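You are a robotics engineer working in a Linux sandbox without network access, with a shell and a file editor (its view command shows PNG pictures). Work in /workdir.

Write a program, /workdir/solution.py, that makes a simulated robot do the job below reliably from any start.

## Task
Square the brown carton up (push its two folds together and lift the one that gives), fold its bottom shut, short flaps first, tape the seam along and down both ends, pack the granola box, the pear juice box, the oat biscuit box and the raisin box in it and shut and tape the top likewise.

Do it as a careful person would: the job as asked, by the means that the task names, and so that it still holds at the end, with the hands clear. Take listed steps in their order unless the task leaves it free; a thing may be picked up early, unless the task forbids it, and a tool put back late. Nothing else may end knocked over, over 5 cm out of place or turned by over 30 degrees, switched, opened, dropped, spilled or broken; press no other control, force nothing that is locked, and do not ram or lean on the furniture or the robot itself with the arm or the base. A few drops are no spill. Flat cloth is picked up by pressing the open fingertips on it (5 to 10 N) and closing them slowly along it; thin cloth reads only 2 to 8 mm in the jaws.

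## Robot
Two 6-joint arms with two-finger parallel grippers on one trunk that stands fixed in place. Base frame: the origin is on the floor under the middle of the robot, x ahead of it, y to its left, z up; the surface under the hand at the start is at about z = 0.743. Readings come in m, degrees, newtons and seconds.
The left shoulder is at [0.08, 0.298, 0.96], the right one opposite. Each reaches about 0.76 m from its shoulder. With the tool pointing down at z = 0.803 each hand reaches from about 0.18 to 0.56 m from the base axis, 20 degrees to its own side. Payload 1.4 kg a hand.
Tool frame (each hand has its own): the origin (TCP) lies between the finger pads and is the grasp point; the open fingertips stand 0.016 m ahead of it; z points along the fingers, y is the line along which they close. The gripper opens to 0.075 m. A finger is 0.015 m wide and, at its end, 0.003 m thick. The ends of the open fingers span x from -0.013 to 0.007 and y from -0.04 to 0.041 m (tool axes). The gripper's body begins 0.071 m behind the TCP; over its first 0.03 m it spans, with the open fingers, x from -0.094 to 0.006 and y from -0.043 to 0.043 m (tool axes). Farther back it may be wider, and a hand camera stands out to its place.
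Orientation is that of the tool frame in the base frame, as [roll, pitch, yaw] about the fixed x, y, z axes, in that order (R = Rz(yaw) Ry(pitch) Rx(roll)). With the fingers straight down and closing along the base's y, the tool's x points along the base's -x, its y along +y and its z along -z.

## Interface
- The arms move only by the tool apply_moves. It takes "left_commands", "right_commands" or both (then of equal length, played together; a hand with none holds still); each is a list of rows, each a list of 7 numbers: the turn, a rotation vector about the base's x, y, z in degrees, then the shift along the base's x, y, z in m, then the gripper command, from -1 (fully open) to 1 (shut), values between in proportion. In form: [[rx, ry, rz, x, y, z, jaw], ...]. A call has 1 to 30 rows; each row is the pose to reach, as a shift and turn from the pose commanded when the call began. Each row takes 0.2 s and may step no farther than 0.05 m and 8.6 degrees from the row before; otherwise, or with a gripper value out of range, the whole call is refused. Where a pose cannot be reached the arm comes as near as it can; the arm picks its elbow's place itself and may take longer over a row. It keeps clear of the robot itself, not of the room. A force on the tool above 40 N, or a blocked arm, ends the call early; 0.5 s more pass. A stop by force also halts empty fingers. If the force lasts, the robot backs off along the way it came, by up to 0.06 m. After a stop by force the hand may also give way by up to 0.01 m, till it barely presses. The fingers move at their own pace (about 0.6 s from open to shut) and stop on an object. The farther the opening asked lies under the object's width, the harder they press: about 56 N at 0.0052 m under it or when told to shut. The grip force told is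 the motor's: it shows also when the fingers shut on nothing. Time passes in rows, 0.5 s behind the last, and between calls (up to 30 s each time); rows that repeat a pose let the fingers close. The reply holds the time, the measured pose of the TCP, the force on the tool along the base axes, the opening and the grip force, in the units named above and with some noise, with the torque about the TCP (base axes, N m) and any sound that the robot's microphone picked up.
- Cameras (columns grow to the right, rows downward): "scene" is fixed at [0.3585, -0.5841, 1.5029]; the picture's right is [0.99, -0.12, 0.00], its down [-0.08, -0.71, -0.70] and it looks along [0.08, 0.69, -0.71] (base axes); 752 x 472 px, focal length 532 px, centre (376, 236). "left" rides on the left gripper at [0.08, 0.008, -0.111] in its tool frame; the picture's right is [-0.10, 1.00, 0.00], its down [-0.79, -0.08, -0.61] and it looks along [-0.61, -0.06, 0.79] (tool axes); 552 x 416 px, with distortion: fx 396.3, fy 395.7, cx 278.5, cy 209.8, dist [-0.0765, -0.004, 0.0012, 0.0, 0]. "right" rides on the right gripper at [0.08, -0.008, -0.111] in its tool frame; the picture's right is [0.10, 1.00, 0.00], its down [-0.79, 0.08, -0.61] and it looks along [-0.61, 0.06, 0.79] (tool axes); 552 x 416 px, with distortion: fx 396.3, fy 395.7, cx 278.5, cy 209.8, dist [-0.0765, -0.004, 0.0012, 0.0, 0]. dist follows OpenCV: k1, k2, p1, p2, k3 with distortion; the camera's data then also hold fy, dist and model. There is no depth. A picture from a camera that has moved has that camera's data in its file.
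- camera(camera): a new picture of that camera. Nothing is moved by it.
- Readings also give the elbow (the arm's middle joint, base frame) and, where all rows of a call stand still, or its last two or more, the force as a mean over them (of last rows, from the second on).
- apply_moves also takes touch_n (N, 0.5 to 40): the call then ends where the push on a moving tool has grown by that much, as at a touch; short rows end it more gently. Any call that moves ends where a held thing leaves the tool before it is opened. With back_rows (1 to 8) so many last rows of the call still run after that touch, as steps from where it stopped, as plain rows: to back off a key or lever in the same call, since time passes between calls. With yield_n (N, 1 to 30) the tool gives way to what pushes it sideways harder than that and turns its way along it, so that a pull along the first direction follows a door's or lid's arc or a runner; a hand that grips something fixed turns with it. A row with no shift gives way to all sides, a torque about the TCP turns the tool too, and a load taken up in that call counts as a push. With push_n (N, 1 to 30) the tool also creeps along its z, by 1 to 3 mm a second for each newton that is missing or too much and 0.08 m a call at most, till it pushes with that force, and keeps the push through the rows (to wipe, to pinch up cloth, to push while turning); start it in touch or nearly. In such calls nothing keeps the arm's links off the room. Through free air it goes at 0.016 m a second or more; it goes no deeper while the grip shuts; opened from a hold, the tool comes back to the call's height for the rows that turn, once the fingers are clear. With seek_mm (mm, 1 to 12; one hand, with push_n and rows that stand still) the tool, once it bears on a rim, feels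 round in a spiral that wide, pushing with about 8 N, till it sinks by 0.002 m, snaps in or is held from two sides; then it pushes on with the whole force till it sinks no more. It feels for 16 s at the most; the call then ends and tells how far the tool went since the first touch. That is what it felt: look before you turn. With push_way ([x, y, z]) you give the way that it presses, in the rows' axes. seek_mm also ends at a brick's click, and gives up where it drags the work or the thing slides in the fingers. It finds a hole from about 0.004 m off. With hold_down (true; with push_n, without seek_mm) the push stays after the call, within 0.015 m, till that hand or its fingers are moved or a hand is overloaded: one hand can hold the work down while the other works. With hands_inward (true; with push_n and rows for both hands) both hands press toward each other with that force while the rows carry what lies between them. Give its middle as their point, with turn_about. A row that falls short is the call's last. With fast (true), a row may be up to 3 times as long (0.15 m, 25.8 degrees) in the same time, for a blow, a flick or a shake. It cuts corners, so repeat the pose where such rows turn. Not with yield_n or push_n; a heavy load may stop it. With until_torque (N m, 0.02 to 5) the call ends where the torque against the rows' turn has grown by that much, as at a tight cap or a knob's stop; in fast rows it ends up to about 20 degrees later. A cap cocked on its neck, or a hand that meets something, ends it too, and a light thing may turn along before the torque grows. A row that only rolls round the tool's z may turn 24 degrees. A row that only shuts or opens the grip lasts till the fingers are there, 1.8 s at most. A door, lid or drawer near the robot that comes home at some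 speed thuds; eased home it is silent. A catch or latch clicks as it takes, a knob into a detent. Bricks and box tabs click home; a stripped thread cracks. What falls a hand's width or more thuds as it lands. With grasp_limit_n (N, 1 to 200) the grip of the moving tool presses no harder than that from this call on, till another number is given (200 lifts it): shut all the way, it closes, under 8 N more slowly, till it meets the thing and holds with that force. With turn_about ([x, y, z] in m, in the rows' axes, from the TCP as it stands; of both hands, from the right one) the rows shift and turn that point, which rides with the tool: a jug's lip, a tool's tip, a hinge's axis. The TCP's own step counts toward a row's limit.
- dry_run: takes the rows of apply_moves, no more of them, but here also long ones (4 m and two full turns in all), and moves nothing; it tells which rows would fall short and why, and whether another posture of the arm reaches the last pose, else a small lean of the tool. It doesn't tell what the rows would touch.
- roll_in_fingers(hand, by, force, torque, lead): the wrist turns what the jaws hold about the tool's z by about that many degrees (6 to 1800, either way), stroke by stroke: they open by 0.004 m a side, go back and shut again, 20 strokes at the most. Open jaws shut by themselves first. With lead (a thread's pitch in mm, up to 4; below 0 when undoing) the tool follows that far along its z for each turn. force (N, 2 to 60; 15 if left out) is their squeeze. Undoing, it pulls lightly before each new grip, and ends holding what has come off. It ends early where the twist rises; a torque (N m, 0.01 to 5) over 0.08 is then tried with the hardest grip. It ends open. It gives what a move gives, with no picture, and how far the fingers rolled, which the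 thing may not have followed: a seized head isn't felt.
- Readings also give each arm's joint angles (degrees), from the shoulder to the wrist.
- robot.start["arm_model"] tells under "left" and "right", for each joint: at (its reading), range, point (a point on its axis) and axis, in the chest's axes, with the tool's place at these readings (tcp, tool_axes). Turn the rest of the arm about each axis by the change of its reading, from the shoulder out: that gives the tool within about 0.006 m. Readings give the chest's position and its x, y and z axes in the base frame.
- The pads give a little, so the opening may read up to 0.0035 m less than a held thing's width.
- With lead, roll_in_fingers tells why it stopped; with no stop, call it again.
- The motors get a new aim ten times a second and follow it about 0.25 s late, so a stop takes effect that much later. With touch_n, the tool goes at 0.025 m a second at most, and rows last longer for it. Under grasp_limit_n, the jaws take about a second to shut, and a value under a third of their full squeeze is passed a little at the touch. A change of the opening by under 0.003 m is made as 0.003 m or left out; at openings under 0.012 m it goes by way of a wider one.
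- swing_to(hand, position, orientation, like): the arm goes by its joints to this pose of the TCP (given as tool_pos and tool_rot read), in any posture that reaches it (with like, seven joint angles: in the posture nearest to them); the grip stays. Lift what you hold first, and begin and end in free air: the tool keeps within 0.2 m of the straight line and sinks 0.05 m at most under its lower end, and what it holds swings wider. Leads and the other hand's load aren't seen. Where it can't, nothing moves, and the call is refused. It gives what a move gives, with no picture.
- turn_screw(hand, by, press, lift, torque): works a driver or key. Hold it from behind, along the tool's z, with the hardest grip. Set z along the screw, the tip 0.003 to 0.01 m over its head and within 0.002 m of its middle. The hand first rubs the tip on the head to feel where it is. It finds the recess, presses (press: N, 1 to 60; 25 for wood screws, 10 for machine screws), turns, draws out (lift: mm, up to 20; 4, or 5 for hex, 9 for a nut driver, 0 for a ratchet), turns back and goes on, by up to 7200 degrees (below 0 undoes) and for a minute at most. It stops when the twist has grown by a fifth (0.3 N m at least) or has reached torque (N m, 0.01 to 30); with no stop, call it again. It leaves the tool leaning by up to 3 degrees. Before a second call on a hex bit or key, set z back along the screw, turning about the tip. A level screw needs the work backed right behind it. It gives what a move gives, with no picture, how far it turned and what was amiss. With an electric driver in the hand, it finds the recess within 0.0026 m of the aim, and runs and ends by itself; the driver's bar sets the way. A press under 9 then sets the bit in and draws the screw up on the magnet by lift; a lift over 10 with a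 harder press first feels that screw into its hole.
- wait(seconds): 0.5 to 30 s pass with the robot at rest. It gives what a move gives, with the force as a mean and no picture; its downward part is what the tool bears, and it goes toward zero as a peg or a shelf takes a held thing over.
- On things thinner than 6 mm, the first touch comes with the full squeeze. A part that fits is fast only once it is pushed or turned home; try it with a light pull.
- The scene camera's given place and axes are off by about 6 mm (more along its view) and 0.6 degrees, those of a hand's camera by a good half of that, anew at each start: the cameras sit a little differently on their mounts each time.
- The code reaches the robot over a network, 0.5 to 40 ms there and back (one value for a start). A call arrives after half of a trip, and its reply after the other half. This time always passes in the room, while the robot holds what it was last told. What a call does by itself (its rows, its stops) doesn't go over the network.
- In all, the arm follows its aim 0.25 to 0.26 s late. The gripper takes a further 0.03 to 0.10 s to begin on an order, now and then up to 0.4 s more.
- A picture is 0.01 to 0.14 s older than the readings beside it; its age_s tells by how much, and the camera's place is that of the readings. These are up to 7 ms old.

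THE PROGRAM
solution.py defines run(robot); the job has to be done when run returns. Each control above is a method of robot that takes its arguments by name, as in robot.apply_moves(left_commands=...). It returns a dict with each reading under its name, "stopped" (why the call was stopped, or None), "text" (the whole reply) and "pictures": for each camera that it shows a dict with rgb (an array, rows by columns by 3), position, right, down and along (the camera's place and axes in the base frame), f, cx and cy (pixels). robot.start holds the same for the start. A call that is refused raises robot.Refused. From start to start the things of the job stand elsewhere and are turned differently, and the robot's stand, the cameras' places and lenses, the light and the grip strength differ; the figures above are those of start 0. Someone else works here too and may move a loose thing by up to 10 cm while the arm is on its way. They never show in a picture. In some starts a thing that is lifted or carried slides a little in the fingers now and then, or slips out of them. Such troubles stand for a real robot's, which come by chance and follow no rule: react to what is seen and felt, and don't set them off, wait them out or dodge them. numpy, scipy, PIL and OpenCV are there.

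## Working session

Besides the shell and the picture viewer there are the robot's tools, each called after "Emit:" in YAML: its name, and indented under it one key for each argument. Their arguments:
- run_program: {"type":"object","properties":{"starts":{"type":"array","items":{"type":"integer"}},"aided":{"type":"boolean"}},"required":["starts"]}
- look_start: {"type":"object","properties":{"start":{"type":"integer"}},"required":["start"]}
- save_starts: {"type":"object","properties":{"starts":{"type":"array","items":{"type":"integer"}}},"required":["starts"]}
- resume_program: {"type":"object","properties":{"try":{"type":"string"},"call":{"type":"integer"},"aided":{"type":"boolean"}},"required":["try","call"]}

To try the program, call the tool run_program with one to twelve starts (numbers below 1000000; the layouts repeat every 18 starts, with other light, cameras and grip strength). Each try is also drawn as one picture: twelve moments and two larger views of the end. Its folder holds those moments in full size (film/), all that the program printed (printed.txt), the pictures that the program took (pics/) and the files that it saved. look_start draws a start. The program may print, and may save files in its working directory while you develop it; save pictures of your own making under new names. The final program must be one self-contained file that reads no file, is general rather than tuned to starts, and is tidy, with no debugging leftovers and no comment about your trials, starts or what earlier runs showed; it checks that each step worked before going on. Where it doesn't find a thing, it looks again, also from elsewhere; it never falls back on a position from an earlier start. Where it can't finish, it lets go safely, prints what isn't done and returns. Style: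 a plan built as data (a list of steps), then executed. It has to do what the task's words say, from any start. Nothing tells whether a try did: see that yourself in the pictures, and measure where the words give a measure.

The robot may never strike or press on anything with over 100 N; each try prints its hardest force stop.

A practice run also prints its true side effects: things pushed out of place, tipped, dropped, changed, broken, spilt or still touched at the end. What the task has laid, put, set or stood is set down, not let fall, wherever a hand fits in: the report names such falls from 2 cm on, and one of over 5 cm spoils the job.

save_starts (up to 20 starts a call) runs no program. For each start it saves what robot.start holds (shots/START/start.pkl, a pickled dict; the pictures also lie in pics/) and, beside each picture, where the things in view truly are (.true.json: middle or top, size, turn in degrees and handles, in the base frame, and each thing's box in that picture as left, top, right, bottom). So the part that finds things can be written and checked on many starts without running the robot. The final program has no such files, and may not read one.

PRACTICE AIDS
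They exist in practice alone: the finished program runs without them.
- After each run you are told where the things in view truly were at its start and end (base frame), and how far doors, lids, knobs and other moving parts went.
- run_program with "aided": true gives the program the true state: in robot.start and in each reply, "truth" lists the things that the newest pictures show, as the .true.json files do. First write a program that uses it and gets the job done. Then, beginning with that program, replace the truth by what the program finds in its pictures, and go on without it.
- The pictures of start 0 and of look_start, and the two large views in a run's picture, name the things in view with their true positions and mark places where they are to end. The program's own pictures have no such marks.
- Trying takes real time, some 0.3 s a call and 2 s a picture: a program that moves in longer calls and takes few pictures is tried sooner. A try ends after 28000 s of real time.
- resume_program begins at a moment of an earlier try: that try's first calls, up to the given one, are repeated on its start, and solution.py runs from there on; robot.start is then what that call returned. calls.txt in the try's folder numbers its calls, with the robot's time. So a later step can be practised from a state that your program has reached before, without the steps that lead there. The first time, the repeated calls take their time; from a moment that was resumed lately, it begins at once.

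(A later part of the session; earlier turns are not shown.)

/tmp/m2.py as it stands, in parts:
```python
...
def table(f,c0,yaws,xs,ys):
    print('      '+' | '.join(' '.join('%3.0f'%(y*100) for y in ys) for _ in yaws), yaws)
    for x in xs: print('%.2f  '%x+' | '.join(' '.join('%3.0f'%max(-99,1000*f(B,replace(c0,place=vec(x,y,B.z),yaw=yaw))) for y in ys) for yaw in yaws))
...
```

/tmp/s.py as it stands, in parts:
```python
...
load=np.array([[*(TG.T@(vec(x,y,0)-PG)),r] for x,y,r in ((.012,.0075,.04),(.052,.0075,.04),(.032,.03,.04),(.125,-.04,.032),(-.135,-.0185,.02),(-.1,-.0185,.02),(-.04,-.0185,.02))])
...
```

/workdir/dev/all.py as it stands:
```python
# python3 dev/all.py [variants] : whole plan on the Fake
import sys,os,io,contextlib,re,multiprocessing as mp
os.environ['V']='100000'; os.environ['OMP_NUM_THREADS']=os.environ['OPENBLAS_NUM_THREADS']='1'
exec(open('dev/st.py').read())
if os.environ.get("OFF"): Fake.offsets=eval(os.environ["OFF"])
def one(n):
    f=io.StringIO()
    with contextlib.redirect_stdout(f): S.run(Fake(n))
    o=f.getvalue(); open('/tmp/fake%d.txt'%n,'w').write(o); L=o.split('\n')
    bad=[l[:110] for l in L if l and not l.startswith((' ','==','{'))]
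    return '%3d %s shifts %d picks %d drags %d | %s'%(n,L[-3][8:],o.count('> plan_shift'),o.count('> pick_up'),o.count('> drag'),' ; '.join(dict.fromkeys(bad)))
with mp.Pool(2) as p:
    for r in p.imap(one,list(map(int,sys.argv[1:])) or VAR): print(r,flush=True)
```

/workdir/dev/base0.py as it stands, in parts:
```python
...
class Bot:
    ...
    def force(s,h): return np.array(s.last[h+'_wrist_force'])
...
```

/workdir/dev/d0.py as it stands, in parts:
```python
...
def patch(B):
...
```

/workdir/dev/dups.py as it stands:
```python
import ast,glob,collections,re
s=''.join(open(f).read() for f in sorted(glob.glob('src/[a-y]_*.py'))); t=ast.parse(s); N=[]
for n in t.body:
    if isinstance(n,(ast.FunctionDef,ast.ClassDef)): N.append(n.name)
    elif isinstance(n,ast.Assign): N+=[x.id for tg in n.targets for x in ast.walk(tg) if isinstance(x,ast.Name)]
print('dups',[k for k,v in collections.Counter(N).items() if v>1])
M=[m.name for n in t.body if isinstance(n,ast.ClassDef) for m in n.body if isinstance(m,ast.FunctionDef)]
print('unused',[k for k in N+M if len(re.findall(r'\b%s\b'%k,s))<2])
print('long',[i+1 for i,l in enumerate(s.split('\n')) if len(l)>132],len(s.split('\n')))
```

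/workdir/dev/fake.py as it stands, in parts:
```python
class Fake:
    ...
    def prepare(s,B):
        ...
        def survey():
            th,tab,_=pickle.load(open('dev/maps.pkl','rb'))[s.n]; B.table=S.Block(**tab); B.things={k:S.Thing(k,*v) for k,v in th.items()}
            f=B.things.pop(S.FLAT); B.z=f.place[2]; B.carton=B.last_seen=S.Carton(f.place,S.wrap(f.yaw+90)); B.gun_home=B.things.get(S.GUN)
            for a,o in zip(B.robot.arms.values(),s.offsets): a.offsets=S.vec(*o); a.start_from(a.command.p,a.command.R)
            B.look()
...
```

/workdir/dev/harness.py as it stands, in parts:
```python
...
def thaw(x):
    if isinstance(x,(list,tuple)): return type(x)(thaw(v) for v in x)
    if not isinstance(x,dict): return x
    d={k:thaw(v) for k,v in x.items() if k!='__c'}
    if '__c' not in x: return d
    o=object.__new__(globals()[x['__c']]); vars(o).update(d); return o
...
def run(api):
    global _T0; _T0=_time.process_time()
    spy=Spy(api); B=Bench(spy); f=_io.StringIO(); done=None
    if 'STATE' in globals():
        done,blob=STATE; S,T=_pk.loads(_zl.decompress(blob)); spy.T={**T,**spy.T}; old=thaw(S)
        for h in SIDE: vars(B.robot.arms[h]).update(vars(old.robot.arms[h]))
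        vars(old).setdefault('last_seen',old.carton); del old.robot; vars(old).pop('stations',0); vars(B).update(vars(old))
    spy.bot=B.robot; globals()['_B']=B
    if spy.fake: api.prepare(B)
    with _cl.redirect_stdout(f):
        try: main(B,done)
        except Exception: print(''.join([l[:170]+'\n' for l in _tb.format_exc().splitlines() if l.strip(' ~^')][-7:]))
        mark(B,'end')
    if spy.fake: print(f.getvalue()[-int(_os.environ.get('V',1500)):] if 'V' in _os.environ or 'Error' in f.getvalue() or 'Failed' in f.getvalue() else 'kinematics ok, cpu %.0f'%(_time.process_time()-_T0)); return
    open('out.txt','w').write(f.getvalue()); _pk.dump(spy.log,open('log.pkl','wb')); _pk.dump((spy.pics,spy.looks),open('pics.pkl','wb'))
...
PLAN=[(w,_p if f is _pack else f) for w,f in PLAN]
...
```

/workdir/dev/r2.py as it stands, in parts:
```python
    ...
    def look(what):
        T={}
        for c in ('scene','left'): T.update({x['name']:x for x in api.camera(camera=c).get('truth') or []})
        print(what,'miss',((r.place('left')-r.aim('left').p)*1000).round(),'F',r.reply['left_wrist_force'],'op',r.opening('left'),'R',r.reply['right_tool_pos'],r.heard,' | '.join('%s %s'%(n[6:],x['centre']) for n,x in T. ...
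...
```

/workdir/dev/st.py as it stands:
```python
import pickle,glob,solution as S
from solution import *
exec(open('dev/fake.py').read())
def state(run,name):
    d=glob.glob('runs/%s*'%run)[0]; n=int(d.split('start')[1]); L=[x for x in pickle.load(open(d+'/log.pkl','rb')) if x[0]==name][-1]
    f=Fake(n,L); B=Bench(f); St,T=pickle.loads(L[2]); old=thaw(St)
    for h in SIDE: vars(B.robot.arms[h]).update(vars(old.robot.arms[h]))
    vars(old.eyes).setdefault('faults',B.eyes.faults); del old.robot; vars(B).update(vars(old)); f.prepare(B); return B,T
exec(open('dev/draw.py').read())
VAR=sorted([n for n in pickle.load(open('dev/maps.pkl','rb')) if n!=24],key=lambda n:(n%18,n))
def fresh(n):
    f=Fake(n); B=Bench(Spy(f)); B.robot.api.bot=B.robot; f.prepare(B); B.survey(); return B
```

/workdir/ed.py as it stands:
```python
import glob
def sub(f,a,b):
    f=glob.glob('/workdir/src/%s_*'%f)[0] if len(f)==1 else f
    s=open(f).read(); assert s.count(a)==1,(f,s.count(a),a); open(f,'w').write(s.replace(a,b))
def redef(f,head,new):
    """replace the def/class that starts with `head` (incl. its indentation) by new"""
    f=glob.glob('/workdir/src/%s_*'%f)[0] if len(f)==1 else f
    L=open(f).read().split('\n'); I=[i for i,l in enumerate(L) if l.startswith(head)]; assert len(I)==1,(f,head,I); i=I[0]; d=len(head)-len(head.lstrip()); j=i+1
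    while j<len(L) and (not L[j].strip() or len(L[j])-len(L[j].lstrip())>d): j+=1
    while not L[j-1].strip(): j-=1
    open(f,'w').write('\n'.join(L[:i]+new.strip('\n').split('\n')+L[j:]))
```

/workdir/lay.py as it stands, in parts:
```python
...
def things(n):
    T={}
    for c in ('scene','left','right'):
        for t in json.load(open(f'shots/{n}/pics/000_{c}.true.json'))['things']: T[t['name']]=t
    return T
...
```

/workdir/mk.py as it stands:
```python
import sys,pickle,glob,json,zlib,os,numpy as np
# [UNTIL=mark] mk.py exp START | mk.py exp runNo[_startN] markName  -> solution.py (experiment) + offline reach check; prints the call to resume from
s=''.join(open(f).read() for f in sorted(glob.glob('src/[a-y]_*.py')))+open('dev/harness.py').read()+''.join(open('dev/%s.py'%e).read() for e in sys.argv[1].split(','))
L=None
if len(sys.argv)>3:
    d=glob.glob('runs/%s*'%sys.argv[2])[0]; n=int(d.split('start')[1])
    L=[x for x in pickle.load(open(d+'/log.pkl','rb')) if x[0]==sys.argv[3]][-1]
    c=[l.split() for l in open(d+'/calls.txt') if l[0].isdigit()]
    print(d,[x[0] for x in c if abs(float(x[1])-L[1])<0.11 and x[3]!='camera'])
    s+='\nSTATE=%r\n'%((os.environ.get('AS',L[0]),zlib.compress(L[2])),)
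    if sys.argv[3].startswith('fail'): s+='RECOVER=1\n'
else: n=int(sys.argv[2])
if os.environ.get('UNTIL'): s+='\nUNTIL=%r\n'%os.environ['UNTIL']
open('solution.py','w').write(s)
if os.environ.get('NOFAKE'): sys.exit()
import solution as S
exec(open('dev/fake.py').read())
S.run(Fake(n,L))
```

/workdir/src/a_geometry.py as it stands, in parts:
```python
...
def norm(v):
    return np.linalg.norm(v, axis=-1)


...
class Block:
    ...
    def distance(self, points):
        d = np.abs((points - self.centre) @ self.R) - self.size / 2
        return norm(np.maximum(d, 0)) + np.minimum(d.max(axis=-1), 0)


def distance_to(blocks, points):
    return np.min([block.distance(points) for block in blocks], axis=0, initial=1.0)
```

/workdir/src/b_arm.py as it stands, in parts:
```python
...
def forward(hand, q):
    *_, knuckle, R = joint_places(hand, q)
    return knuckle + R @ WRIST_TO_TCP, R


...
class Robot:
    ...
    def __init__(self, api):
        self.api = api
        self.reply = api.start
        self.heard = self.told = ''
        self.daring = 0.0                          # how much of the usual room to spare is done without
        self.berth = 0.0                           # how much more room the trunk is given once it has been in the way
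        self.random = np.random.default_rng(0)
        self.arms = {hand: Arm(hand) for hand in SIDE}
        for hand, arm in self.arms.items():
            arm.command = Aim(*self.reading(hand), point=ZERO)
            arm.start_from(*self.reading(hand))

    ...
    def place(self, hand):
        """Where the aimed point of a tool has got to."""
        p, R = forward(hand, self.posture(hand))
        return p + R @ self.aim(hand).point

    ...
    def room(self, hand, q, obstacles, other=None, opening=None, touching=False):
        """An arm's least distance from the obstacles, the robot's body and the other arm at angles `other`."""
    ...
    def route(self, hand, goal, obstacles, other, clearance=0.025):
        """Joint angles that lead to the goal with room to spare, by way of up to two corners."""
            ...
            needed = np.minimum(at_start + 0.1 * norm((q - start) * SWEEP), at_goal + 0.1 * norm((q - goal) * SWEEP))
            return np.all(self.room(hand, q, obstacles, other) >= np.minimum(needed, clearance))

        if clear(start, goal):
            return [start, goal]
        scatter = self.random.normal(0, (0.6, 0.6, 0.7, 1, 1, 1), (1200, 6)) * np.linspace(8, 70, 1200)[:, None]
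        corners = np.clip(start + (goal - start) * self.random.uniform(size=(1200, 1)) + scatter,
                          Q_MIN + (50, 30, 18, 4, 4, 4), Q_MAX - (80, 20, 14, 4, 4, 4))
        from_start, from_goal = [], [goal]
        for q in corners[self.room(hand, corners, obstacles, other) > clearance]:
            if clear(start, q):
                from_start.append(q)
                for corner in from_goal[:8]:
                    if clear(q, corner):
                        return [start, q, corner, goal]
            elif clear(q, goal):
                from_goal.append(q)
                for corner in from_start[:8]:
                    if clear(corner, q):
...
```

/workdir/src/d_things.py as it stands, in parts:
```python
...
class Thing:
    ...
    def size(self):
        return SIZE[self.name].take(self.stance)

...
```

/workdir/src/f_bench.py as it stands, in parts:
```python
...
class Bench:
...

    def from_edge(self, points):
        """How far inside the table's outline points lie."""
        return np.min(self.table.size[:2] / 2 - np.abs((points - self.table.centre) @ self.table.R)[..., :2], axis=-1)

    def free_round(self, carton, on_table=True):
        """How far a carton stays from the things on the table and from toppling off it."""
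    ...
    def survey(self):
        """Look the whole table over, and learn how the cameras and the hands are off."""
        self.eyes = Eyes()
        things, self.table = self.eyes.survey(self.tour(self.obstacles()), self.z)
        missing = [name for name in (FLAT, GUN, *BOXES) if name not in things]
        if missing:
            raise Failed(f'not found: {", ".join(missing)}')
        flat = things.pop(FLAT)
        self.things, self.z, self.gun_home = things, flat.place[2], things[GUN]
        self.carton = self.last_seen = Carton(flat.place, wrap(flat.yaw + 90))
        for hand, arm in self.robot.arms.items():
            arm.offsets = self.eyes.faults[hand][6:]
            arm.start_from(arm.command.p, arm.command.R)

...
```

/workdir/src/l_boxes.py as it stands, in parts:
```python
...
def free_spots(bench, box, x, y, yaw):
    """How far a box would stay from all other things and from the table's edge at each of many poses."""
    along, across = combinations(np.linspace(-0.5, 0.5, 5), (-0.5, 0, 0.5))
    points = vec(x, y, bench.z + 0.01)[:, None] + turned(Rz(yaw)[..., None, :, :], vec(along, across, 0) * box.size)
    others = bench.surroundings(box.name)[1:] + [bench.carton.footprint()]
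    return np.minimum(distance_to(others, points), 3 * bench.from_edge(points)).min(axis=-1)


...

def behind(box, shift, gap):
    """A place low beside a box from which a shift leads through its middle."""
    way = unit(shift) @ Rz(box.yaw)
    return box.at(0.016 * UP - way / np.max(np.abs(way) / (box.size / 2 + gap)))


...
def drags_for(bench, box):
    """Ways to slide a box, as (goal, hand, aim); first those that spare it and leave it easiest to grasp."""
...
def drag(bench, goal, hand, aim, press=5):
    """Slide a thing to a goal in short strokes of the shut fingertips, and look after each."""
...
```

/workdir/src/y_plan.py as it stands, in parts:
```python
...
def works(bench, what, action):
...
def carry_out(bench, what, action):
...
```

```bash
cd /workdir && python3 - <<'E'
exec(open('ed.py').read())
sub('a','''        return norm(np.maximum(d, 0)) + np.minimum(d.max(axis=-1), 0)
''','''        return norm(np.maximum(d, 0)) + np.minimum(d.max(axis=-1), 0)

    def inset(self, points):
        """How far inside the block's outline points lie, seen from above."""
        return np.min(self.size[:2] / 2 - np.abs((points - self.centre) @ self.R)[..., :2], axis=-1)
''')
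sub('f','''    def from_edge(self, points):
        """How far inside the table's outline points lie."""
        return np.min(self.table.size[:2] / 2 - np.abs((points - self.table.centre) @ self.table.R)[..., :2], axis=-1)

''','')
sub('f','''        for hand, arm in self.robot.arms.items():
            arm.offsets =''','''        self.robot.table = self.table
        for hand, arm in self.robot.arms.items():
            arm.offsets =''')
sub('b','''        self.random = np.random.default_rng(0)
''','''        self.table = None                          # the block over which loads are kept where there is a choice
        self.random = np.random.default_rng(0)
''')
sub('b','''        from_start, from_goal = [], [goal]
        for q in corners[self.room(hand, corners, obstacles, other) > clearance]:
''','''        corners = corners[self.room(hand, corners, obstacles, other) > clearance]
        if self.arms[hand].weight:
            corners = corners[np.argsort(self.table.inset(forward(hand, corners)[0]) < THR, kind='stable')]
        from_start, from_goal = [], [goal]
        for q in corners:
''')
E
sed -i 's/\.from_edge(/.table.inset(/' src/*.py
sed -i "s/    spy.bot=B.robot; globals()\['_B'\]=B/    spy.bot=B.robot; globals()['_B']=B; B.robot.table=B.table/" dev/harness.py
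sed -i "s/B.table=S.Block(\*\*tab);/B.table=B.robot.table=S.Block(**tab);/" dev/fake.py
sed -i "s/vars(B).update(vars(old)); f.prepare(B)/vars(B).update(vars(old)); B.robot.table=B.table; f.prepare(B)/" dev/st.py
NOFAKE=1 python3 mk.py p 14; cat > dev/t.py <<'E'
import os; os.environ['OMP_NUM_THREADS']=os.environ['OPENBLAS_NUM_THREADS']='1'
exec(open('dev/st.py').read())
import time,multiprocessing as mp
def one(a):
    n,S.THR=a; R=[]
    for kind,x in pickle.load(open('/tmp/cases0/%d.pkl'%n,'rb')):
        x=thaw(pickle.loads(x))
        if kind=='route' and len(x[-1])>2:
            B,hand,goal,obs,other,w=x; a=B.robot.arms[hand]; B.robot.table=B.table; t=time.time(); w=B.robot.route(hand,goal,obs,other); t=time.time()-t
            cnt=np.ceil(np.max(np.abs(np.diff(w,axis=0))/(5,6,7,7,7,8),axis=1)/.75).astype(int)
            q=np.vstack([np.linspace(u,v,k,endpoint=False) for u,v,k in zip(w,w[1:],cnt)]+[w[-1]]); p,Rr=forward(hand,q); p=p+Rr@a.weight_at
            e=B.table.inset(p); h=p[:,2]-B.z
            R.append((hand=='left',len(q),(e<0).sum(),(e<0.02+0.2*h).sum(),e.min()-min(e[0],e[-1])<-.02,h.max(),t))
    return R
with mp.Pool(2) as p:
  for thr in (-9,.08,.12,.16):
    R=np.array(sum(p.map(one,[(n,thr) for n in VAR]),[]))
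    for left in (1,0): X=R[R[:,0]==left]; print(thr,'left' if left else 'right',len(X),'rows beyond risky outward',X[:,1:5].sum(0),'h %.3f t %.2f'%(X[:,5].mean(),X[:,6].mean()))
E
python3 dev/t.py 2>&1 | tail -3; python3 -c "exec(open('dev/t.py').read())" | cut -c1-150
```

```text
0.12 right 209 rows beyond risky outward [6932.  155.  721.    7.] h 0.364 t 0.30
0.16 left 240 rows beyond risky outward [4873.    0.   25.    7.] h 0.288 t 0.16
0.16 right 209 rows beyond risky outward [6948.  145.  670.    7.] h 0.385 t 0.30
-9 left 240 rows beyond risky outward [4817.   16.  133.   22.] h 0.270 t 0.15
-9 right 209 rows beyond risky outward [6997.  246.  868.   37.] h 0.336 t 0.36
0.08 left 240 rows beyond risky outward [4805.    0.   18.    6.] h 0.270 t 0.15
0.08 right 209 rows beyond risky outward [6943.  145.  817.   10.] h 0.349 t 0.27
0.12 left 240 rows beyond risky outward [4787.    0.   15.    4.] h 0.272 t 0.15
0.12 right 209 rows beyond risky outward [6932.  155.  721.    7.] h 0.364 t 0.28
0.16 left 240 rows beyond risky outward [4873.    0.   25.    7.] h 0.288 t 0.15
0.16 right 209 rows beyond risky outward [6948.  145.  670.    7.] h 0.385 t 0.28
```

```bash
cd /workdir; sed -i 's/ < THR, kind/ < 0.12, kind/' src/b_arm.py; grep -n "THR" src/*.py
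cat > dev/d1.py <<'E'

def main(B,done):
    patch(B); B.look(); rnd=np.random.default_rng(1)
    for k in range(6):
        P=[d for d in drags_for(B,B.things[J]) if d[2].force[2]>=0 and norm(d[0].place-B.things[J].place)<.13]
        d=P[0 if k==0 else rnd.integers(len(P))]
        works(B,'push',lambda B: drag(B,*d)); t=B.robot.api.T.get(J)
        if t: print('PUSHED',t['centre'],t['yaw'],t['tilt'],'goal',d[0].place[:2],d[0].yaw)
    print(carry_out(B,*PLAN[8]))
E
python3 mk.py p,d0,d1 170_start271 survey
```

```text
runs/170_start271 ['27']
kinematics ok, cpu 10
```

Emit:
resume_program:
  try: "158_start271"
  call: 476
  aided: true

```text
start 271: the program ran to its end; ended at 906 s after 6 calls; force stops 0; side effects: none; picture: runs/171_start271/film.png
truly, at the start (base frame, m): brown carton middle [0.386, -0.292, 0.746], turned -124.0 degrees; granola box middle [0.249, -0.106, 0.763], turned 20.0 degrees; brown carton inside top [0.349, -0.267, 0.833], turned -124.0 degrees; pear juice box middle [0.316, 0.097, 0.763], turned 77.0 degrees; oat biscuit box middle [0.469, -0.095, 0.76], turned 1.0 degrees; raisin box middle [0.493, 0.137, 0.757], turned 176.0 degrees; brown carton back bottom flap middle [0.213, -0.381, 0.756], turned to 0.0 degrees (shut 90.0, open 0.0); brown carton front bottom flap middle [0.308, -0.24, 0.746], turned to 0.0 degrees (shut 90.0, open 0.0); brown carton left bottom flap middle [0.331, -0.213, 0.753], turned to 0.0 degrees (shut 90.0, open 0.0); brown carton back wall middle [0.291, -0.433, 0.756], turned to 178.0 degrees (shut 90.0, open 0.0); brown carton left wall middle [0.406, -0.263, 0.753], turned to 2.0 degrees (shut 90.0, open 0.0); brown carton back top flap middle [0.369, -0.486,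 0.756], turned to 0.0 degrees (shut 90.0, open 0.0); brown carton front top flap middle [0.464, -0.345, 0.746], turned to 0.0 degrees (shut 90.0, open 0.0); brown carton left top flap middle [0.48, -0.313, 0.753], turned to 0.0 degrees (shut 90.0, open 0.0); leaflet middle [0.676, -0.353, 0.877], turned -96.0 degrees; red tape gun middle [0.291, -0.7, 0.774], turned 2.0 degrees
truly, at the end (base frame, m): brown carton middle [0.472, -0.086, 0.797], turned -130.0 degrees; granola box middle [0.463, -0.004, 0.77], turned -128.0 degrees; brown carton inside top [0.405, -0.03, 0.753], turned -130.0 degrees; pear juice box middle [0.277, 0.152, 0.763], turned 145.0 degrees; oat biscuit box middle [0.344, -0.054, 0.768], turned -128.0 degrees; raisin box middle [0.414, -0.078, 0.764], turned 48.0 degrees; brown carton right top flap middle [0.329, -0.124, 0.888], turned to 1.4 degrees (shut 90.0, open 0.0); brown carton back top flap middle [0.339, 0.024, 0.893], turned to 0.5 degrees (shut 90.0, open 0.0); brown carton right wall middle [0.327, -0.124, 0.798], turned to 90.0 degrees (shut 90.0, open 0.0); brown carton front top flap middle [0.472, -0.086, 0.891], turned to 0.6 degrees (shut 90.0, open 0.0); brown carton back wall middle [0.338, 0.025, 0.799], turned to 90.0 degrees (shut 90.0, open 0.0); brown carton left top flap middle [0.483, 0.062, 0.888], turned to 0.6 degrees (shut 90.0, open 0.0); brown carton right bottom flap middle [0.354, -0.091, 0.751], turned to 89.7 degrees (shut 90.0, open 0.0); brown carton back bottom flap middle [0.371, -0.002, 0.747], turned to 89.4 degrees (shut 90.0, open 0.0); brown carton left wall middle [0.483, 0.063, 0.798], turned to 90.0 degrees (shut 90.0, open 0.0); brown carton front bottom flap middle [0.438, -0.058, 0.747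], turned to 90.0 degrees (shut 90.0, open 0.0)
truly, parts that move: brown carton back bottom flap turns from 90 (shut) to 0 (open) degrees: 0 at the start, 0 to 89.4 on the way, 89.4 at the end; brown carton front bottom flap turns from 90 (shut) to 0 (open) degrees: 0 at the start, 0 to 90 on the way, 90 at the end; brown carton left bottom flap turns from 90 (shut) to 0 (open) degrees: 0 at the start, 0 to 0 on the way, 0 at the end; brown carton back wall turns from 90 (shut) to 0 (open) degrees: 178 at the start, 90 to 178 on the way, 90 at the end; brown carton left wall turns from 90 (shut) to 0 (open) degrees: 2 at the start, 2 to 90 on the way, 90 at the end; brown carton back top flap turns from 90 (shut) to 0 (open) degrees: 0 at the start, 0 to 0.5 on the way, 0.5 at the end; brown carton front top flap turns from 90 (shut) to 0 (open) degrees: 0 at the start, 0 to 0.6 on the way, 0.6 at the end; brown carton left top flap turns from 90 (shut) to 0 (open) degrees: 0 at the start, 0 to 0.6 on the way, 0.6 at the end
```

```bash
cd /workdir && cat $(ls -d runs/*_start271 | tail -1)/out.txt | cut -c1-200
```

```text
   peek#3 t=906 | err [ 0.  1. -3.] -0 wall 90.0 bb=89 fb=90 rb=90
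  File "solution.py", line 728, in fit_model
    edges = [Edges(view, panels, error, likeness, reach) for view, error in zip(views, errors)]
  File "solution.py", line 661, in __init__
    seen = (moved.shows(probes) & ~behind(panels, moved.place, probes)).reshape(-1, 3).all(axis=1)
  File "solution.py", line 2256, in behind
    way = unit(shift) @ Rz(box.yaw)
AttributeError: 'numpy.ndarray' object has no attribute 'yaw'

== mark end 905.8 cpu 0
```

```bash
cd /workdir && sed -i 's/behind(box/push_spot(box/g' src/l_boxes.py && python3 mk.py p 14 && python3 dev/dups.py && python3 mk.py p,d0,d1 170_start271 survey
```

```text
kinematics ok, cpu 25
dups ['RUN_UP']
unused []
long [] 2717
runs/170_start271 ['27']
kinematics ok, cpu 10
```

Emit:
resume_program:
  try: "158_start271"
  call: 476
  aided: true

```text
start 271: the program ran to its end; ended at 1205 s after 195 calls; force stops 0; side effects: none; picture: runs/172_start271/film.png
truly, at the start (base frame, m): brown carton middle [0.386, -0.292, 0.746], turned -124.0 degrees; granola box middle [0.249, -0.106, 0.763], turned 20.0 degrees; brown carton inside top [0.349, -0.267, 0.833], turned -124.0 degrees; pear juice box middle [0.316, 0.097, 0.763], turned 77.0 degrees; oat biscuit box middle [0.469, -0.095, 0.76], turned 1.0 degrees; raisin box middle [0.493, 0.137, 0.757], turned 176.0 degrees; brown carton back bottom flap middle [0.213, -0.381, 0.756], turned to 0.0 degrees (shut 90.0, open 0.0); brown carton front bottom flap middle [0.308, -0.24, 0.746], turned to 0.0 degrees (shut 90.0, open 0.0); brown carton left bottom flap middle [0.331, -0.213, 0.753], turned to 0.0 degrees (shut 90.0, open 0.0); brown carton back wall middle [0.291, -0.433, 0.756], turned to 178.0 degrees (shut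 90.0, open 0.0); brown carton left wall middle [0.406, -0.263, 0.753], turned to 2.0 degrees (shut 90.0, open 0.0); brown carton back top flap middle [0.369, -0.486, 0.756], turned to 0.0 degrees (shut 90.0, open 0.0); brown carton front top flap middle [0.464, -0.345, 0.746], turned to 0.0 degrees (shut 90.0, open 0.0); brown carton left top flap middle [0.48, -0.313, 0.753], turned to 0.0 degrees (shut 90.0, open 0.0); leaflet middle [0.676, -0.353, 0.877], turned -96.0 degrees; red tape gun middle [0.291, -0.7, 0.774], turned 2.0 degrees
truly, at the end (base frame, m): brown carton middle [0.481, -0.095, 0.799], turned -130.0 degrees; granola box middle [0.479, -0.016, 0.771], turned -125.0 degrees; brown carton inside top [0.415, -0.04, 0.753], turned -130.0 degrees; pear juice box middle [0.429, 0.024, 0.77], turned -130.0 degrees; oat biscuit box middle [0.353, -0.062, 0.767], turned -129.0 degrees; raisin box middle [0.424, -0.087, 0.764], turned 48.0 degrees; brown carton right top flap middle [0.336, -0.131, 0.888], turned to 1.4 degrees (shut 90.0, open 0.0); brown carton back top flap middle [0.347, 0.017, 0.891], turned to 0.5 degrees (shut 90.0, open 0.0); brown carton right wall middle [0.336, -0.132, 0.798], turned to 90.0 degrees (shut 90.0, open 0.0); brown carton front top flap middle [0.48, -0.094, 0.893], turned to 0.6 degrees (shut 90.0, open 0.0); brown carton back wall middle [0.348, 0.017, 0.797], turned to 90.0 degrees (shut 90.0, open 0.0); brown carton left top flap middle [0.491, 0.054, 0.888], turned to 0.6 degrees (shut 90.0, open 0.0); brown carton right bottom flap middle [0.364, -0.1, 0.751], turned to 89.7 degrees (shut 90.0, open 0.0); brown carton back bottom flap middle [0.381, -0.011, 0.746], turned to 89.4 degrees (shut 90.0, open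 0.0); brown carton left wall middle [0.492, 0.054, 0.798], turned to 90.0 degrees (shut 90.0, open 0.0); brown carton front bottom flap middle [0.448, -0.068, 0.748], turned to 90.0 degrees (shut 90.0, open 0.0)
truly, parts that move: brown carton back bottom flap turns from 90 (shut) to 0 (open) degrees: 0 at the start, 0 to 89.4 on the way, 89.4 at the end; brown carton front bottom flap turns from 90 (shut) to 0 (open) degrees: 0 at the start, 0 to 90 on the way, 90 at the end; brown carton left bottom flap turns from 90 (shut) to 0 (open) degrees: 0 at the start, 0 to 89.7 on the way, 89.7 at the end; brown carton back wall turns from 90 (shut) to 0 (open) degrees: 178 at the start, 90 to 178 on the way, 90 at the end; brown carton left wall turns from 90 (shut) to 0 (open) degrees: 2 at the start, 2 to 90 on the way, 90 at the end; brown carton back top flap turns from 90 (shut) to 0 (open) degrees: 0 at the start, 0 to 0.5 on the way, 0.5 at the end; brown carton front top flap turns from 90 (shut) to 0 (open) degrees: 0 at the start, 0 to 0.6 on the way, 0.6 at the end; brown carton left top flap turns from 90 (shut) to 0 (open) degrees: 0 at the start, 0 to 0.6 on the way, 0.6 at the end
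```

```bash
cd /workdir && cat $(ls -d runs/*_start271 | tail -1)/out.txt | cut -c1-200
```

```text
   see#3 t=906 [ 0.402 -0.032] yaw -40 skew -0 n5 f-1 l-0 r2 sup 0.60/152 | err [-3. -1. -3.] 0 wall 90.0 bb=89 fb=90 rb=90
  > drag pear juice box (0.28 0.15 145) -> (0.32 0.22 145) left z [ 0.14 -0.1  -0.98] nx -0.09
   spot True pear -2,2,0 | z -2
   spot True pear -2,-2,-1 | z -2
   spot True pear -1,-2,-1 | z -2
   spot True pear -0,-2,-1 | z -2
   spot True pear -3,2,0 | z -2
PUSHED [0.323, 0.221, 0.763] 142.0 0 goal [0.317 0.221] 145.0
  > drag pear juice box (0.32 0.22 142) -> (0.31 0.18 142) left z [ 0.17 -0.05 -0.98] nx -0.09
   spot True pear -1,2,0 | z -2
   spot True pear -3,1,0 | z -2
   spot True pear -2,0,0 | z -2
   spot True pear -2,3,-1 | z -2
PUSHED [0.316, 0.188, 0.763] 144.0 0 goal [0.314 0.184] 142.19367879480026
  > drag pear juice box (0.31 0.19 143) -> (0.33 0.16 143) right z [ 0.37  0.34 -0.87] nx -0.25
   spot True pear 3,2,-0 | z -2
   spot True pear -3,1,35 | z -2
   spot False pear 1,18,32 | z -2
   spot True pear 3,2,-1 | z -2
PUSHED [0.333, 0.138, 0.763] 147.0 0 goal [0.334 0.156] 143.25264472913454
  > drag pear juice box (0.34 0.14 146) -> (0.30 0.07 146) left z [ 0.3  -0.17 -0.94] nx -0.00
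   spot True pear 3,-0,0 | z -2
   spot True pear -5,2,-0 | z -2
   spot True pear -6,1,-1 | z -2
   spot True pear -6,0,-0 | z -2
   spot True pear 1,-2,-0 | z -2
PUSHED [0.307, 0.071, 0.763] 159.0 0 goal [0.296 0.071] 145.90775278617312
  > drag pear juice box (0.31 0.07 159) -> (0.27 0.05 159) left z [ 0.46 -0.2  -0.87] nx -0.00
   spot True pear 3,-1,0 | z -2
   spot True pear -7,-0,-1 | z -2
   spot True pear -1,2,-0 | z -2
   spot True pear -3,3,-1 | z -2
   spot True pear -0,1,-1 | z -2
PUSHED [0.263, 0.053, 0.763] 158.0 0 goal [0.27  0.055] 158.51761099731598
  > drag pear juice box (0.26 0.05 157) -> (0.28 0.17 157) right z [ 0.09  0.15 -0.98] nx -0.17
   spot True pear -2,-1,-1 | z -2
   spot True pear 3,2,-1 | z -2
   spot True pear 3,1,-2 | z -2
   spot True pear 0,1,-1 | z -2
   spot True pear -0,2,-0 | z -2
PUSHED [0.281, 0.166, 0.763] 176.0 0 goal [0.283 0.172] 157.36612131741413
  > choose_station (0.40 -0.03 -40) -> (0.40 -0.03 -40) spare 0.018 
  > drag pear juice box (0.28 0.17 176) -> (0.29 0.21 176) right z [ 0.21  0.45 -0.87] nx -0.50
   spot True pear -0,4,-0 | z -2
   spot True pear 3,4,-3 | z -2
   spot True pear -1,3,-1 | z -2
  > pick_up pear juice box (0.29 0.20 358) off 0.015 dip 90
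   spot True pear -2,2,0 | z -2
   spot True pear -0,1,-0 | z -2
  > put_down (0.40 0.21 -15)
   see#72 t=1158 [ 0.411 -0.042] yaw -40 skew -1 n4 f-1 l-0 r2 sup 0.56/134 | err [-4. -2. -3.] 0 wall 90.0 bb=89 fb=90 rb=90
  > pick_up pear juice box (0.40 0.21 -15) off -0.015 dip 70
   spot True pear 1,1,0 | z -2
   spot True pear 3,0,0 | z -2
   inside #77 pear juice box 0.086
   see#80 t=1205 [ 0.409 -0.04 ] yaw -40 skew -1 n2 f-1 l-1 r2 sup 0.59/155 | err [-5. -1. -3.] -0 wall 90.0 bb=89 fb=90 rb=90
     packed: gran [ 39.  63. -24.] yaw 5 tilt 1 | oat  [-28. -53. -28.] yaw 1 tilt 1 | rais [ 42. -27. -31.] yaw -2 tilt 5 | pear [-25.  62. -25.] yaw -0 tilt 1 |
True
== mark end 1205.0 cpu 21
```

```bash
cd /workdir && grep -n "RUN_UP" src/*.py
```

```text
src/h_square.py:7:RUN_UP = 0.035                     # how far the right hand comes, pushing the carton up to the left one at the last
src/h_square.py:50:    rise = land_on_table(bench, at_folds(flat, begin, gap=RUN_UP))
src/h_square.py:88:    stages = [at_folds(flat, 0, gap=RUN_UP), *(at_folds(flat, wall) for wall in (0, 50, 100, 140))]
src/l_boxes.py:7:RUN_UP = 0.02                     # how far from a box the fingertips come down to push it
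src/l_boxes.py:54:    low = Aim(push_spot(box, shift, RUN_UP), slant(heading(box.place - ARM_BASE[hand]) + swivel, dip, roll))
src/l_boxes.py:97:    start, over = Aim(push_spot(box, stroke, RUN_UP), aim.R), (box.size[2] + 0.02) * UP
```

```bash
cd /workdir && cat src/l_boxes.py
```

```text
# ---------------------------------------------------------------- moving the boxes on the table

BOX_LEAN, BOX_OFFSET = combinations((0, 10, 20, 25, 30, 35, 40, 45), (-0.015, 0, 0.015))
FRAGILE = 'pear juice box'        # a drink carton dents under fingertips that press on it
RUN_UP = 0.02                     # how far from a box the fingertips come down to push it


def box_grasps(box):
    """Grasps across a box's width, the fingers leaning toward its x."""
    return Grasp(vec(BOX_OFFSET, 0, max(box.size[2] - 0.008, 0.021)), Ry(180 - BOX_LEAN))


def both_ways(box):
    return [box, replace(box, yaw=box.yaw + 180)]


def ease_of_grasps(bench, box):
    return ease_of(bench, 'left', box, box_grasps(box))


def free_spots(bench, box, x, y, yaw):
    """How far a box would stay from all other things and from the table's edge at each of many poses."""
    along, across = combinations(np.linspace(-0.5, 0.5, 5), (-0.5, 0, 0.5))
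    points = vec(x, y, bench.z + 0.01)[:, None] + turned(Rz(yaw)[..., None, :, :], vec(along, across, 0) * box.size)
    others = bench.surroundings(box.name)[1:] + [bench.carton.footprint()]
    return np.minimum(distance_to(others, points), 3 * bench.table.inset(points)).min(axis=-1)


def drag_aim(bench, hand, thing, shift):
    """The merit of the best way for shut fingertips to slide a thing by a shift, and their aim; 0 where there is none."""
    dip, roll, swivel = combinations((30, 35, 40, 50, 60, 80, 100, 120), (-90, -70, 0, 70, 90), (-20, 0, 20))
    outward = unit((thing.place - ARM_BASE[hand]) * LEVEL)
    spots = thing.size * (UP + np.clip((dip[:, None] - 80) / 200, -0.1, 0.2) * outward @ Rz(thing.yaw))
    aims = Aim(thing.at(ROLL + 0.027 * UP) - 0.02 * outward if thing.name == GUN else thing.at(spots),
               slant(heading(outward) + swivel, dip, roll), -UP)
    obstacles = bench.obstacles(thing.name)
    stages = [(aims.shifted(by), obstacles) for by in (0.04 * UP, -0.012 * unit(shift), shift / 2, shift)]
    spare = bench.robot.comfort(hand, stages, 0.0) - slips(aims)
    merit = (spare > 0.004) * (1 + np.minimum(spare, ENOUGH) - (np.abs(dip - 80) + np.abs(swivel)) / 10000)
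    return merit.max(), aims[merit.argmax()]


def push_spot(box, shift, gap):
    """A place low beside a box from which a shift leads through its middle."""
    way = unit(shift) @ Rz(box.yaw)
    return box.at(0.016 * UP - way / np.max(np.abs(way) / (box.size / 2 + gap)))


def push_aim(bench, hand, box, shift):
    """Like drag_aim, for pushing a box from behind; the aim is level with its top."""
    dip, roll, swivel = combinations(range(50, 131, 10), range(-90, 91, 30), (-20, 0, 20))
    low = Aim(push_spot(box, shift, RUN_UP), slant(heading(box.place - ARM_BASE[hand]) + swivel, dip, roll))
    aims = low.shifted((box.at(box.size) - low.p) * UP, unit(shift))
    stages = [(aim, bench.obstacles()) for aim in (aims.shifted(0.04 * UP), low)]
    stages += [(replace(low, p=push_spot(box, shift, 0.0) + by), bench.obstacles(box.name)) for by in (shift / 2, shift)]
    spare = bench.robot.comfort(hand, stages, 0.0)
    merit = (spare > 0.004) * (1 + np.minimum(spare, ENOUGH) - (np.abs(dip - 80) + np.abs(swivel)) / 10000)
    return merit.max(), aims[merit.argmax()]


def drags_for(bench, box):
    """Ways to slide a box, as (goal, hand, aim); first those that spare it and leave it easiest to grasp."""
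    options = []
    for length, azimuth in zip(*combinations((0.04, 0.08, 0.12, 0.16, 0.2, 0.25), range(0, 360, 20))):
        shift = length * direction(azimuth)
        x, y, _ = (box.place + np.linspace(0, 1, 8)[:, None] * shift).T
        gaps = free_spots(bench, box, x, y, box.yaw)
        if gaps.min() < min(0.01, gaps[0] - 0.002) or gaps[-1] < 0.01:
            continue
        goal = replace(box, place=box.place + shift)
        ease = min(max(ease_of_grasps(bench, way).max() for way in both_ways(goal)), ENOUGH)
        for hand, aim_for in itertools.product(SIDE, [drag_aim] + [push_aim] * (box.name == FRAGILE)):
            merit, aim = aim_for(bench, hand, box, shift)
            if merit:
                options.append((merit + ease - length / 100 + (aim_for is push_aim and ease > 0.004), goal, hand, aim))
    return [option[1:] for option in sorted(options, key=lambda option: -option[0])]


def pressing_stroke(robot, hand, aim, stroke, press):
    """Slide a thing a little with fingertips that press on its top at an aim.

    They begin behind that place, so that they neither tip it over nor drop off it if they slip.
    Fingers that lean into the stroke wedge themselves down, so they are pressed less.
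    """
    start = aim.shifted(-0.4 * stroke)
    force = press * np.interp(aim.R[:, 2] @ unit(stroke), (0, 0.5), (1, 0.4)) * (unit(stroke) / 3 - UP)
    robot.move(step=0.015, rest=0, **{hand: start.shifted(0.018 * UP)})
    robot.move(step=0.004, rest=0, **{hand: [start.shifted(ZERO, -share * UP) for share in (0, 0.7, 1.4)]})
    robot.move(step=0.006, **{hand: [start.shifted(share * stroke - 0.002 * UP, force) for share in (0.25, 1)]})
    robot.move(step=0.015, **{hand: start.shifted(stroke + 0.035 * UP)})


def pushing_stroke(robot, hand, aim, stroke, box):
    """Push a box along a little with fingertips that come down behind it."""
    start, over = Aim(push_spot(box, stroke, RUN_UP), aim.R), (box.size[2] + 0.02) * UP
    robot.move(step=0.015, **{hand: start.shifted(over)})
    robot.move(step=0.007, **{hand: [start, Aim(push_spot(box, stroke, 0.004) + stroke, aim.R)]})
    robot.move(step=0.015, **{hand: [start.shifted(stroke), start.shifted(stroke + over)]})


def drag(bench, goal, hand, aim, press=5):
    """Slide a thing to a goal in short strokes of the shut fingertips, and look after each."""
    robot, name, origin = bench.robot, goal.name, bench.things[goal.name]
    look_at(bench, hand, name)
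    thing = still_there(bench, origin)
    robot.travel(bench.obstacles(), 0.0, **{hand: aim.shifted(thing.place - origin.place + 0.04 * UP)})
    robot.settle(hand)
    for _ in range(2 + int(norm(goal.place - origin.place) / 0.02)):
        stroke = (goal.place - thing.place) * min(1, 0.03 / norm(goal.place - thing.place))
        if aim.force[2] < 0:
            pressing_stroke(robot, hand, aim.shifted(thing.place - origin.place), stroke, press)
        else:
            pushing_stroke(robot, hand, aim, stroke, thing)
        bench.things[name] = replace(thing, place=thing.place + stroke)
        bench.spot(name, [bench.view(hand), bench.view('scene')])
        astray, thing = norm(bench.things[name].place - thing.place - stroke / 2) > 0.03, bench.things[name]
        if astray or norm(goal.place - thing.place) < 0.009:
            break
    look_at(bench, hand, name)


def carry_for(bench, box, suits):
    """How the left hand can carry a box to a place that suits, as (the box, grasp, goal); None where it cannot."""
    ease = [ease_of_grasps(bench, way) for way in both_ways(box)]
    x, y, aside = combinations(np.arange(0.2, 0.72, 0.025), np.arange(-0.15, 0.7, 0.02), range(-60, 91, 30))
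    reach = vec(x, y, 0) - ARM_BASE['left'] * LEVEL
    gaps = free_spots(bench, box, x, y, heading(reach) + aside)
    merit = (3 * np.minimum(gaps, 0.04) + np.minimum(y, 0.27) - np.maximum(np.abs(norm(reach) - 0.42), 0.08)
             - np.abs(aside) / 2000 - 0.1 * norm(vec(x, y, bench.z) - box.place))
    for i in [i for i in np.argsort(-merit) if gaps[i] > 0.02][:400 if np.max(ease) > 0.004 else 0]:
        goal = replace(box, place=vec(x[i], y[i], bench.z), yaw=heading(reach[i]) + aside[i])
        spare = np.minimum(ease, ease_of_grasps(bench, goal) - 0.005)
        if spare.max() > 0.004 and suits(goal):
            merit = np.minimum(spare, ENOUGH) - np.abs(BOX_OFFSET) / 5 - BOX_LEAN / 30000
            way, best = np.unravel_index(np.argmax(merit), merit.shape)
            return both_ways(box)[way], box_grasps(box)[best], goal
    return None


def move_box(bench, name, suits):
    """Bring a box to where suits(box) holds, if possible within easy reach of the left hand; tells whether it is there."""
    for _ in range(4):
        box = bench.things[name]
        if carry := carry_for(bench, box, suits):
            bench.things[name], grasp, goal = carry
            pick_up(bench, 'left', name, grasp)
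            put_down(bench, 'left', grasp, goal)
            return True
        drags = drags_for(bench, box)
        within_grasp = max(ease_of_grasps(bench, way).max() for way in both_ways(box)) > 0.004
        chosen = next(itertools.chain((way for way in drags[:6] if suits(way[0]) or carry_for(bench, way[0], suits)),
                                      (way for way in drags[6:] if suits(way[0])), () if within_grasp else drags), None)
        if chosen is None:
            return False
        drag(bench, *chosen)
        if suits(bench.things[name]):
            return True
    return False
```

```bash
cd /workdir && sed -i 's/RUN_UP = 0.02                     #/PUSH_GAP = 0.02                   #/; s/RUN_UP/PUSH_GAP/g' src/l_boxes.py && sed -n 1,10p src/l_boxes.py && python3 mk.py p 14; python3 dev/dups.py; (time python3 dev/all.py 217 7 9 2011 0 5) 2>&1 | tail -30
```

```text
# ---------------------------------------------------------------- moving the boxes on the table

BOX_LEAN, BOX_OFFSET = combinations((0, 10, 20, 25, 30, 35, 40, 45), (-0.015, 0, 0.015))
FRAGILE = 'pear juice box'        # a drink carton dents under fingertips that press on it
PUSH_GAP = 0.02                   # how far from a box the fingertips come down to push it


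def box_grasps(box):
kinematics ok, cpu 25
dups []
unused []
long [] 2717
217 end 1101.2 cpu 34 shifts 6 picks 12 drags 1 | 
  7 end 1114.6 cpu 48 shifts 7 picks 10 drags 2 | 
  9 end 1085.0 cpu 31 shifts 7 picks 11 drags 1 | 
2011 end 1234.4 cpu 81 shifts 10 picks 12 drags 2 | pack a box: the carton was in the way of a box
  0 end 983.2 cpu 23 shifts 6 picks 9 drags 0 | 
  5 end 1024.2 cpu 28 shifts 6 picks 9 drags 1 | 

real	2m11.367s
user	4m4.520s
sys	0m1.258s
```

```bash
cd /workdir && cat src/[a-y]_*.py > solution.py && cp solution.py old/final_173.py && cp -r src old/src_173 && python3 -c "import solution" && wc -l solution.py
```

```text
2716 solution.py
```

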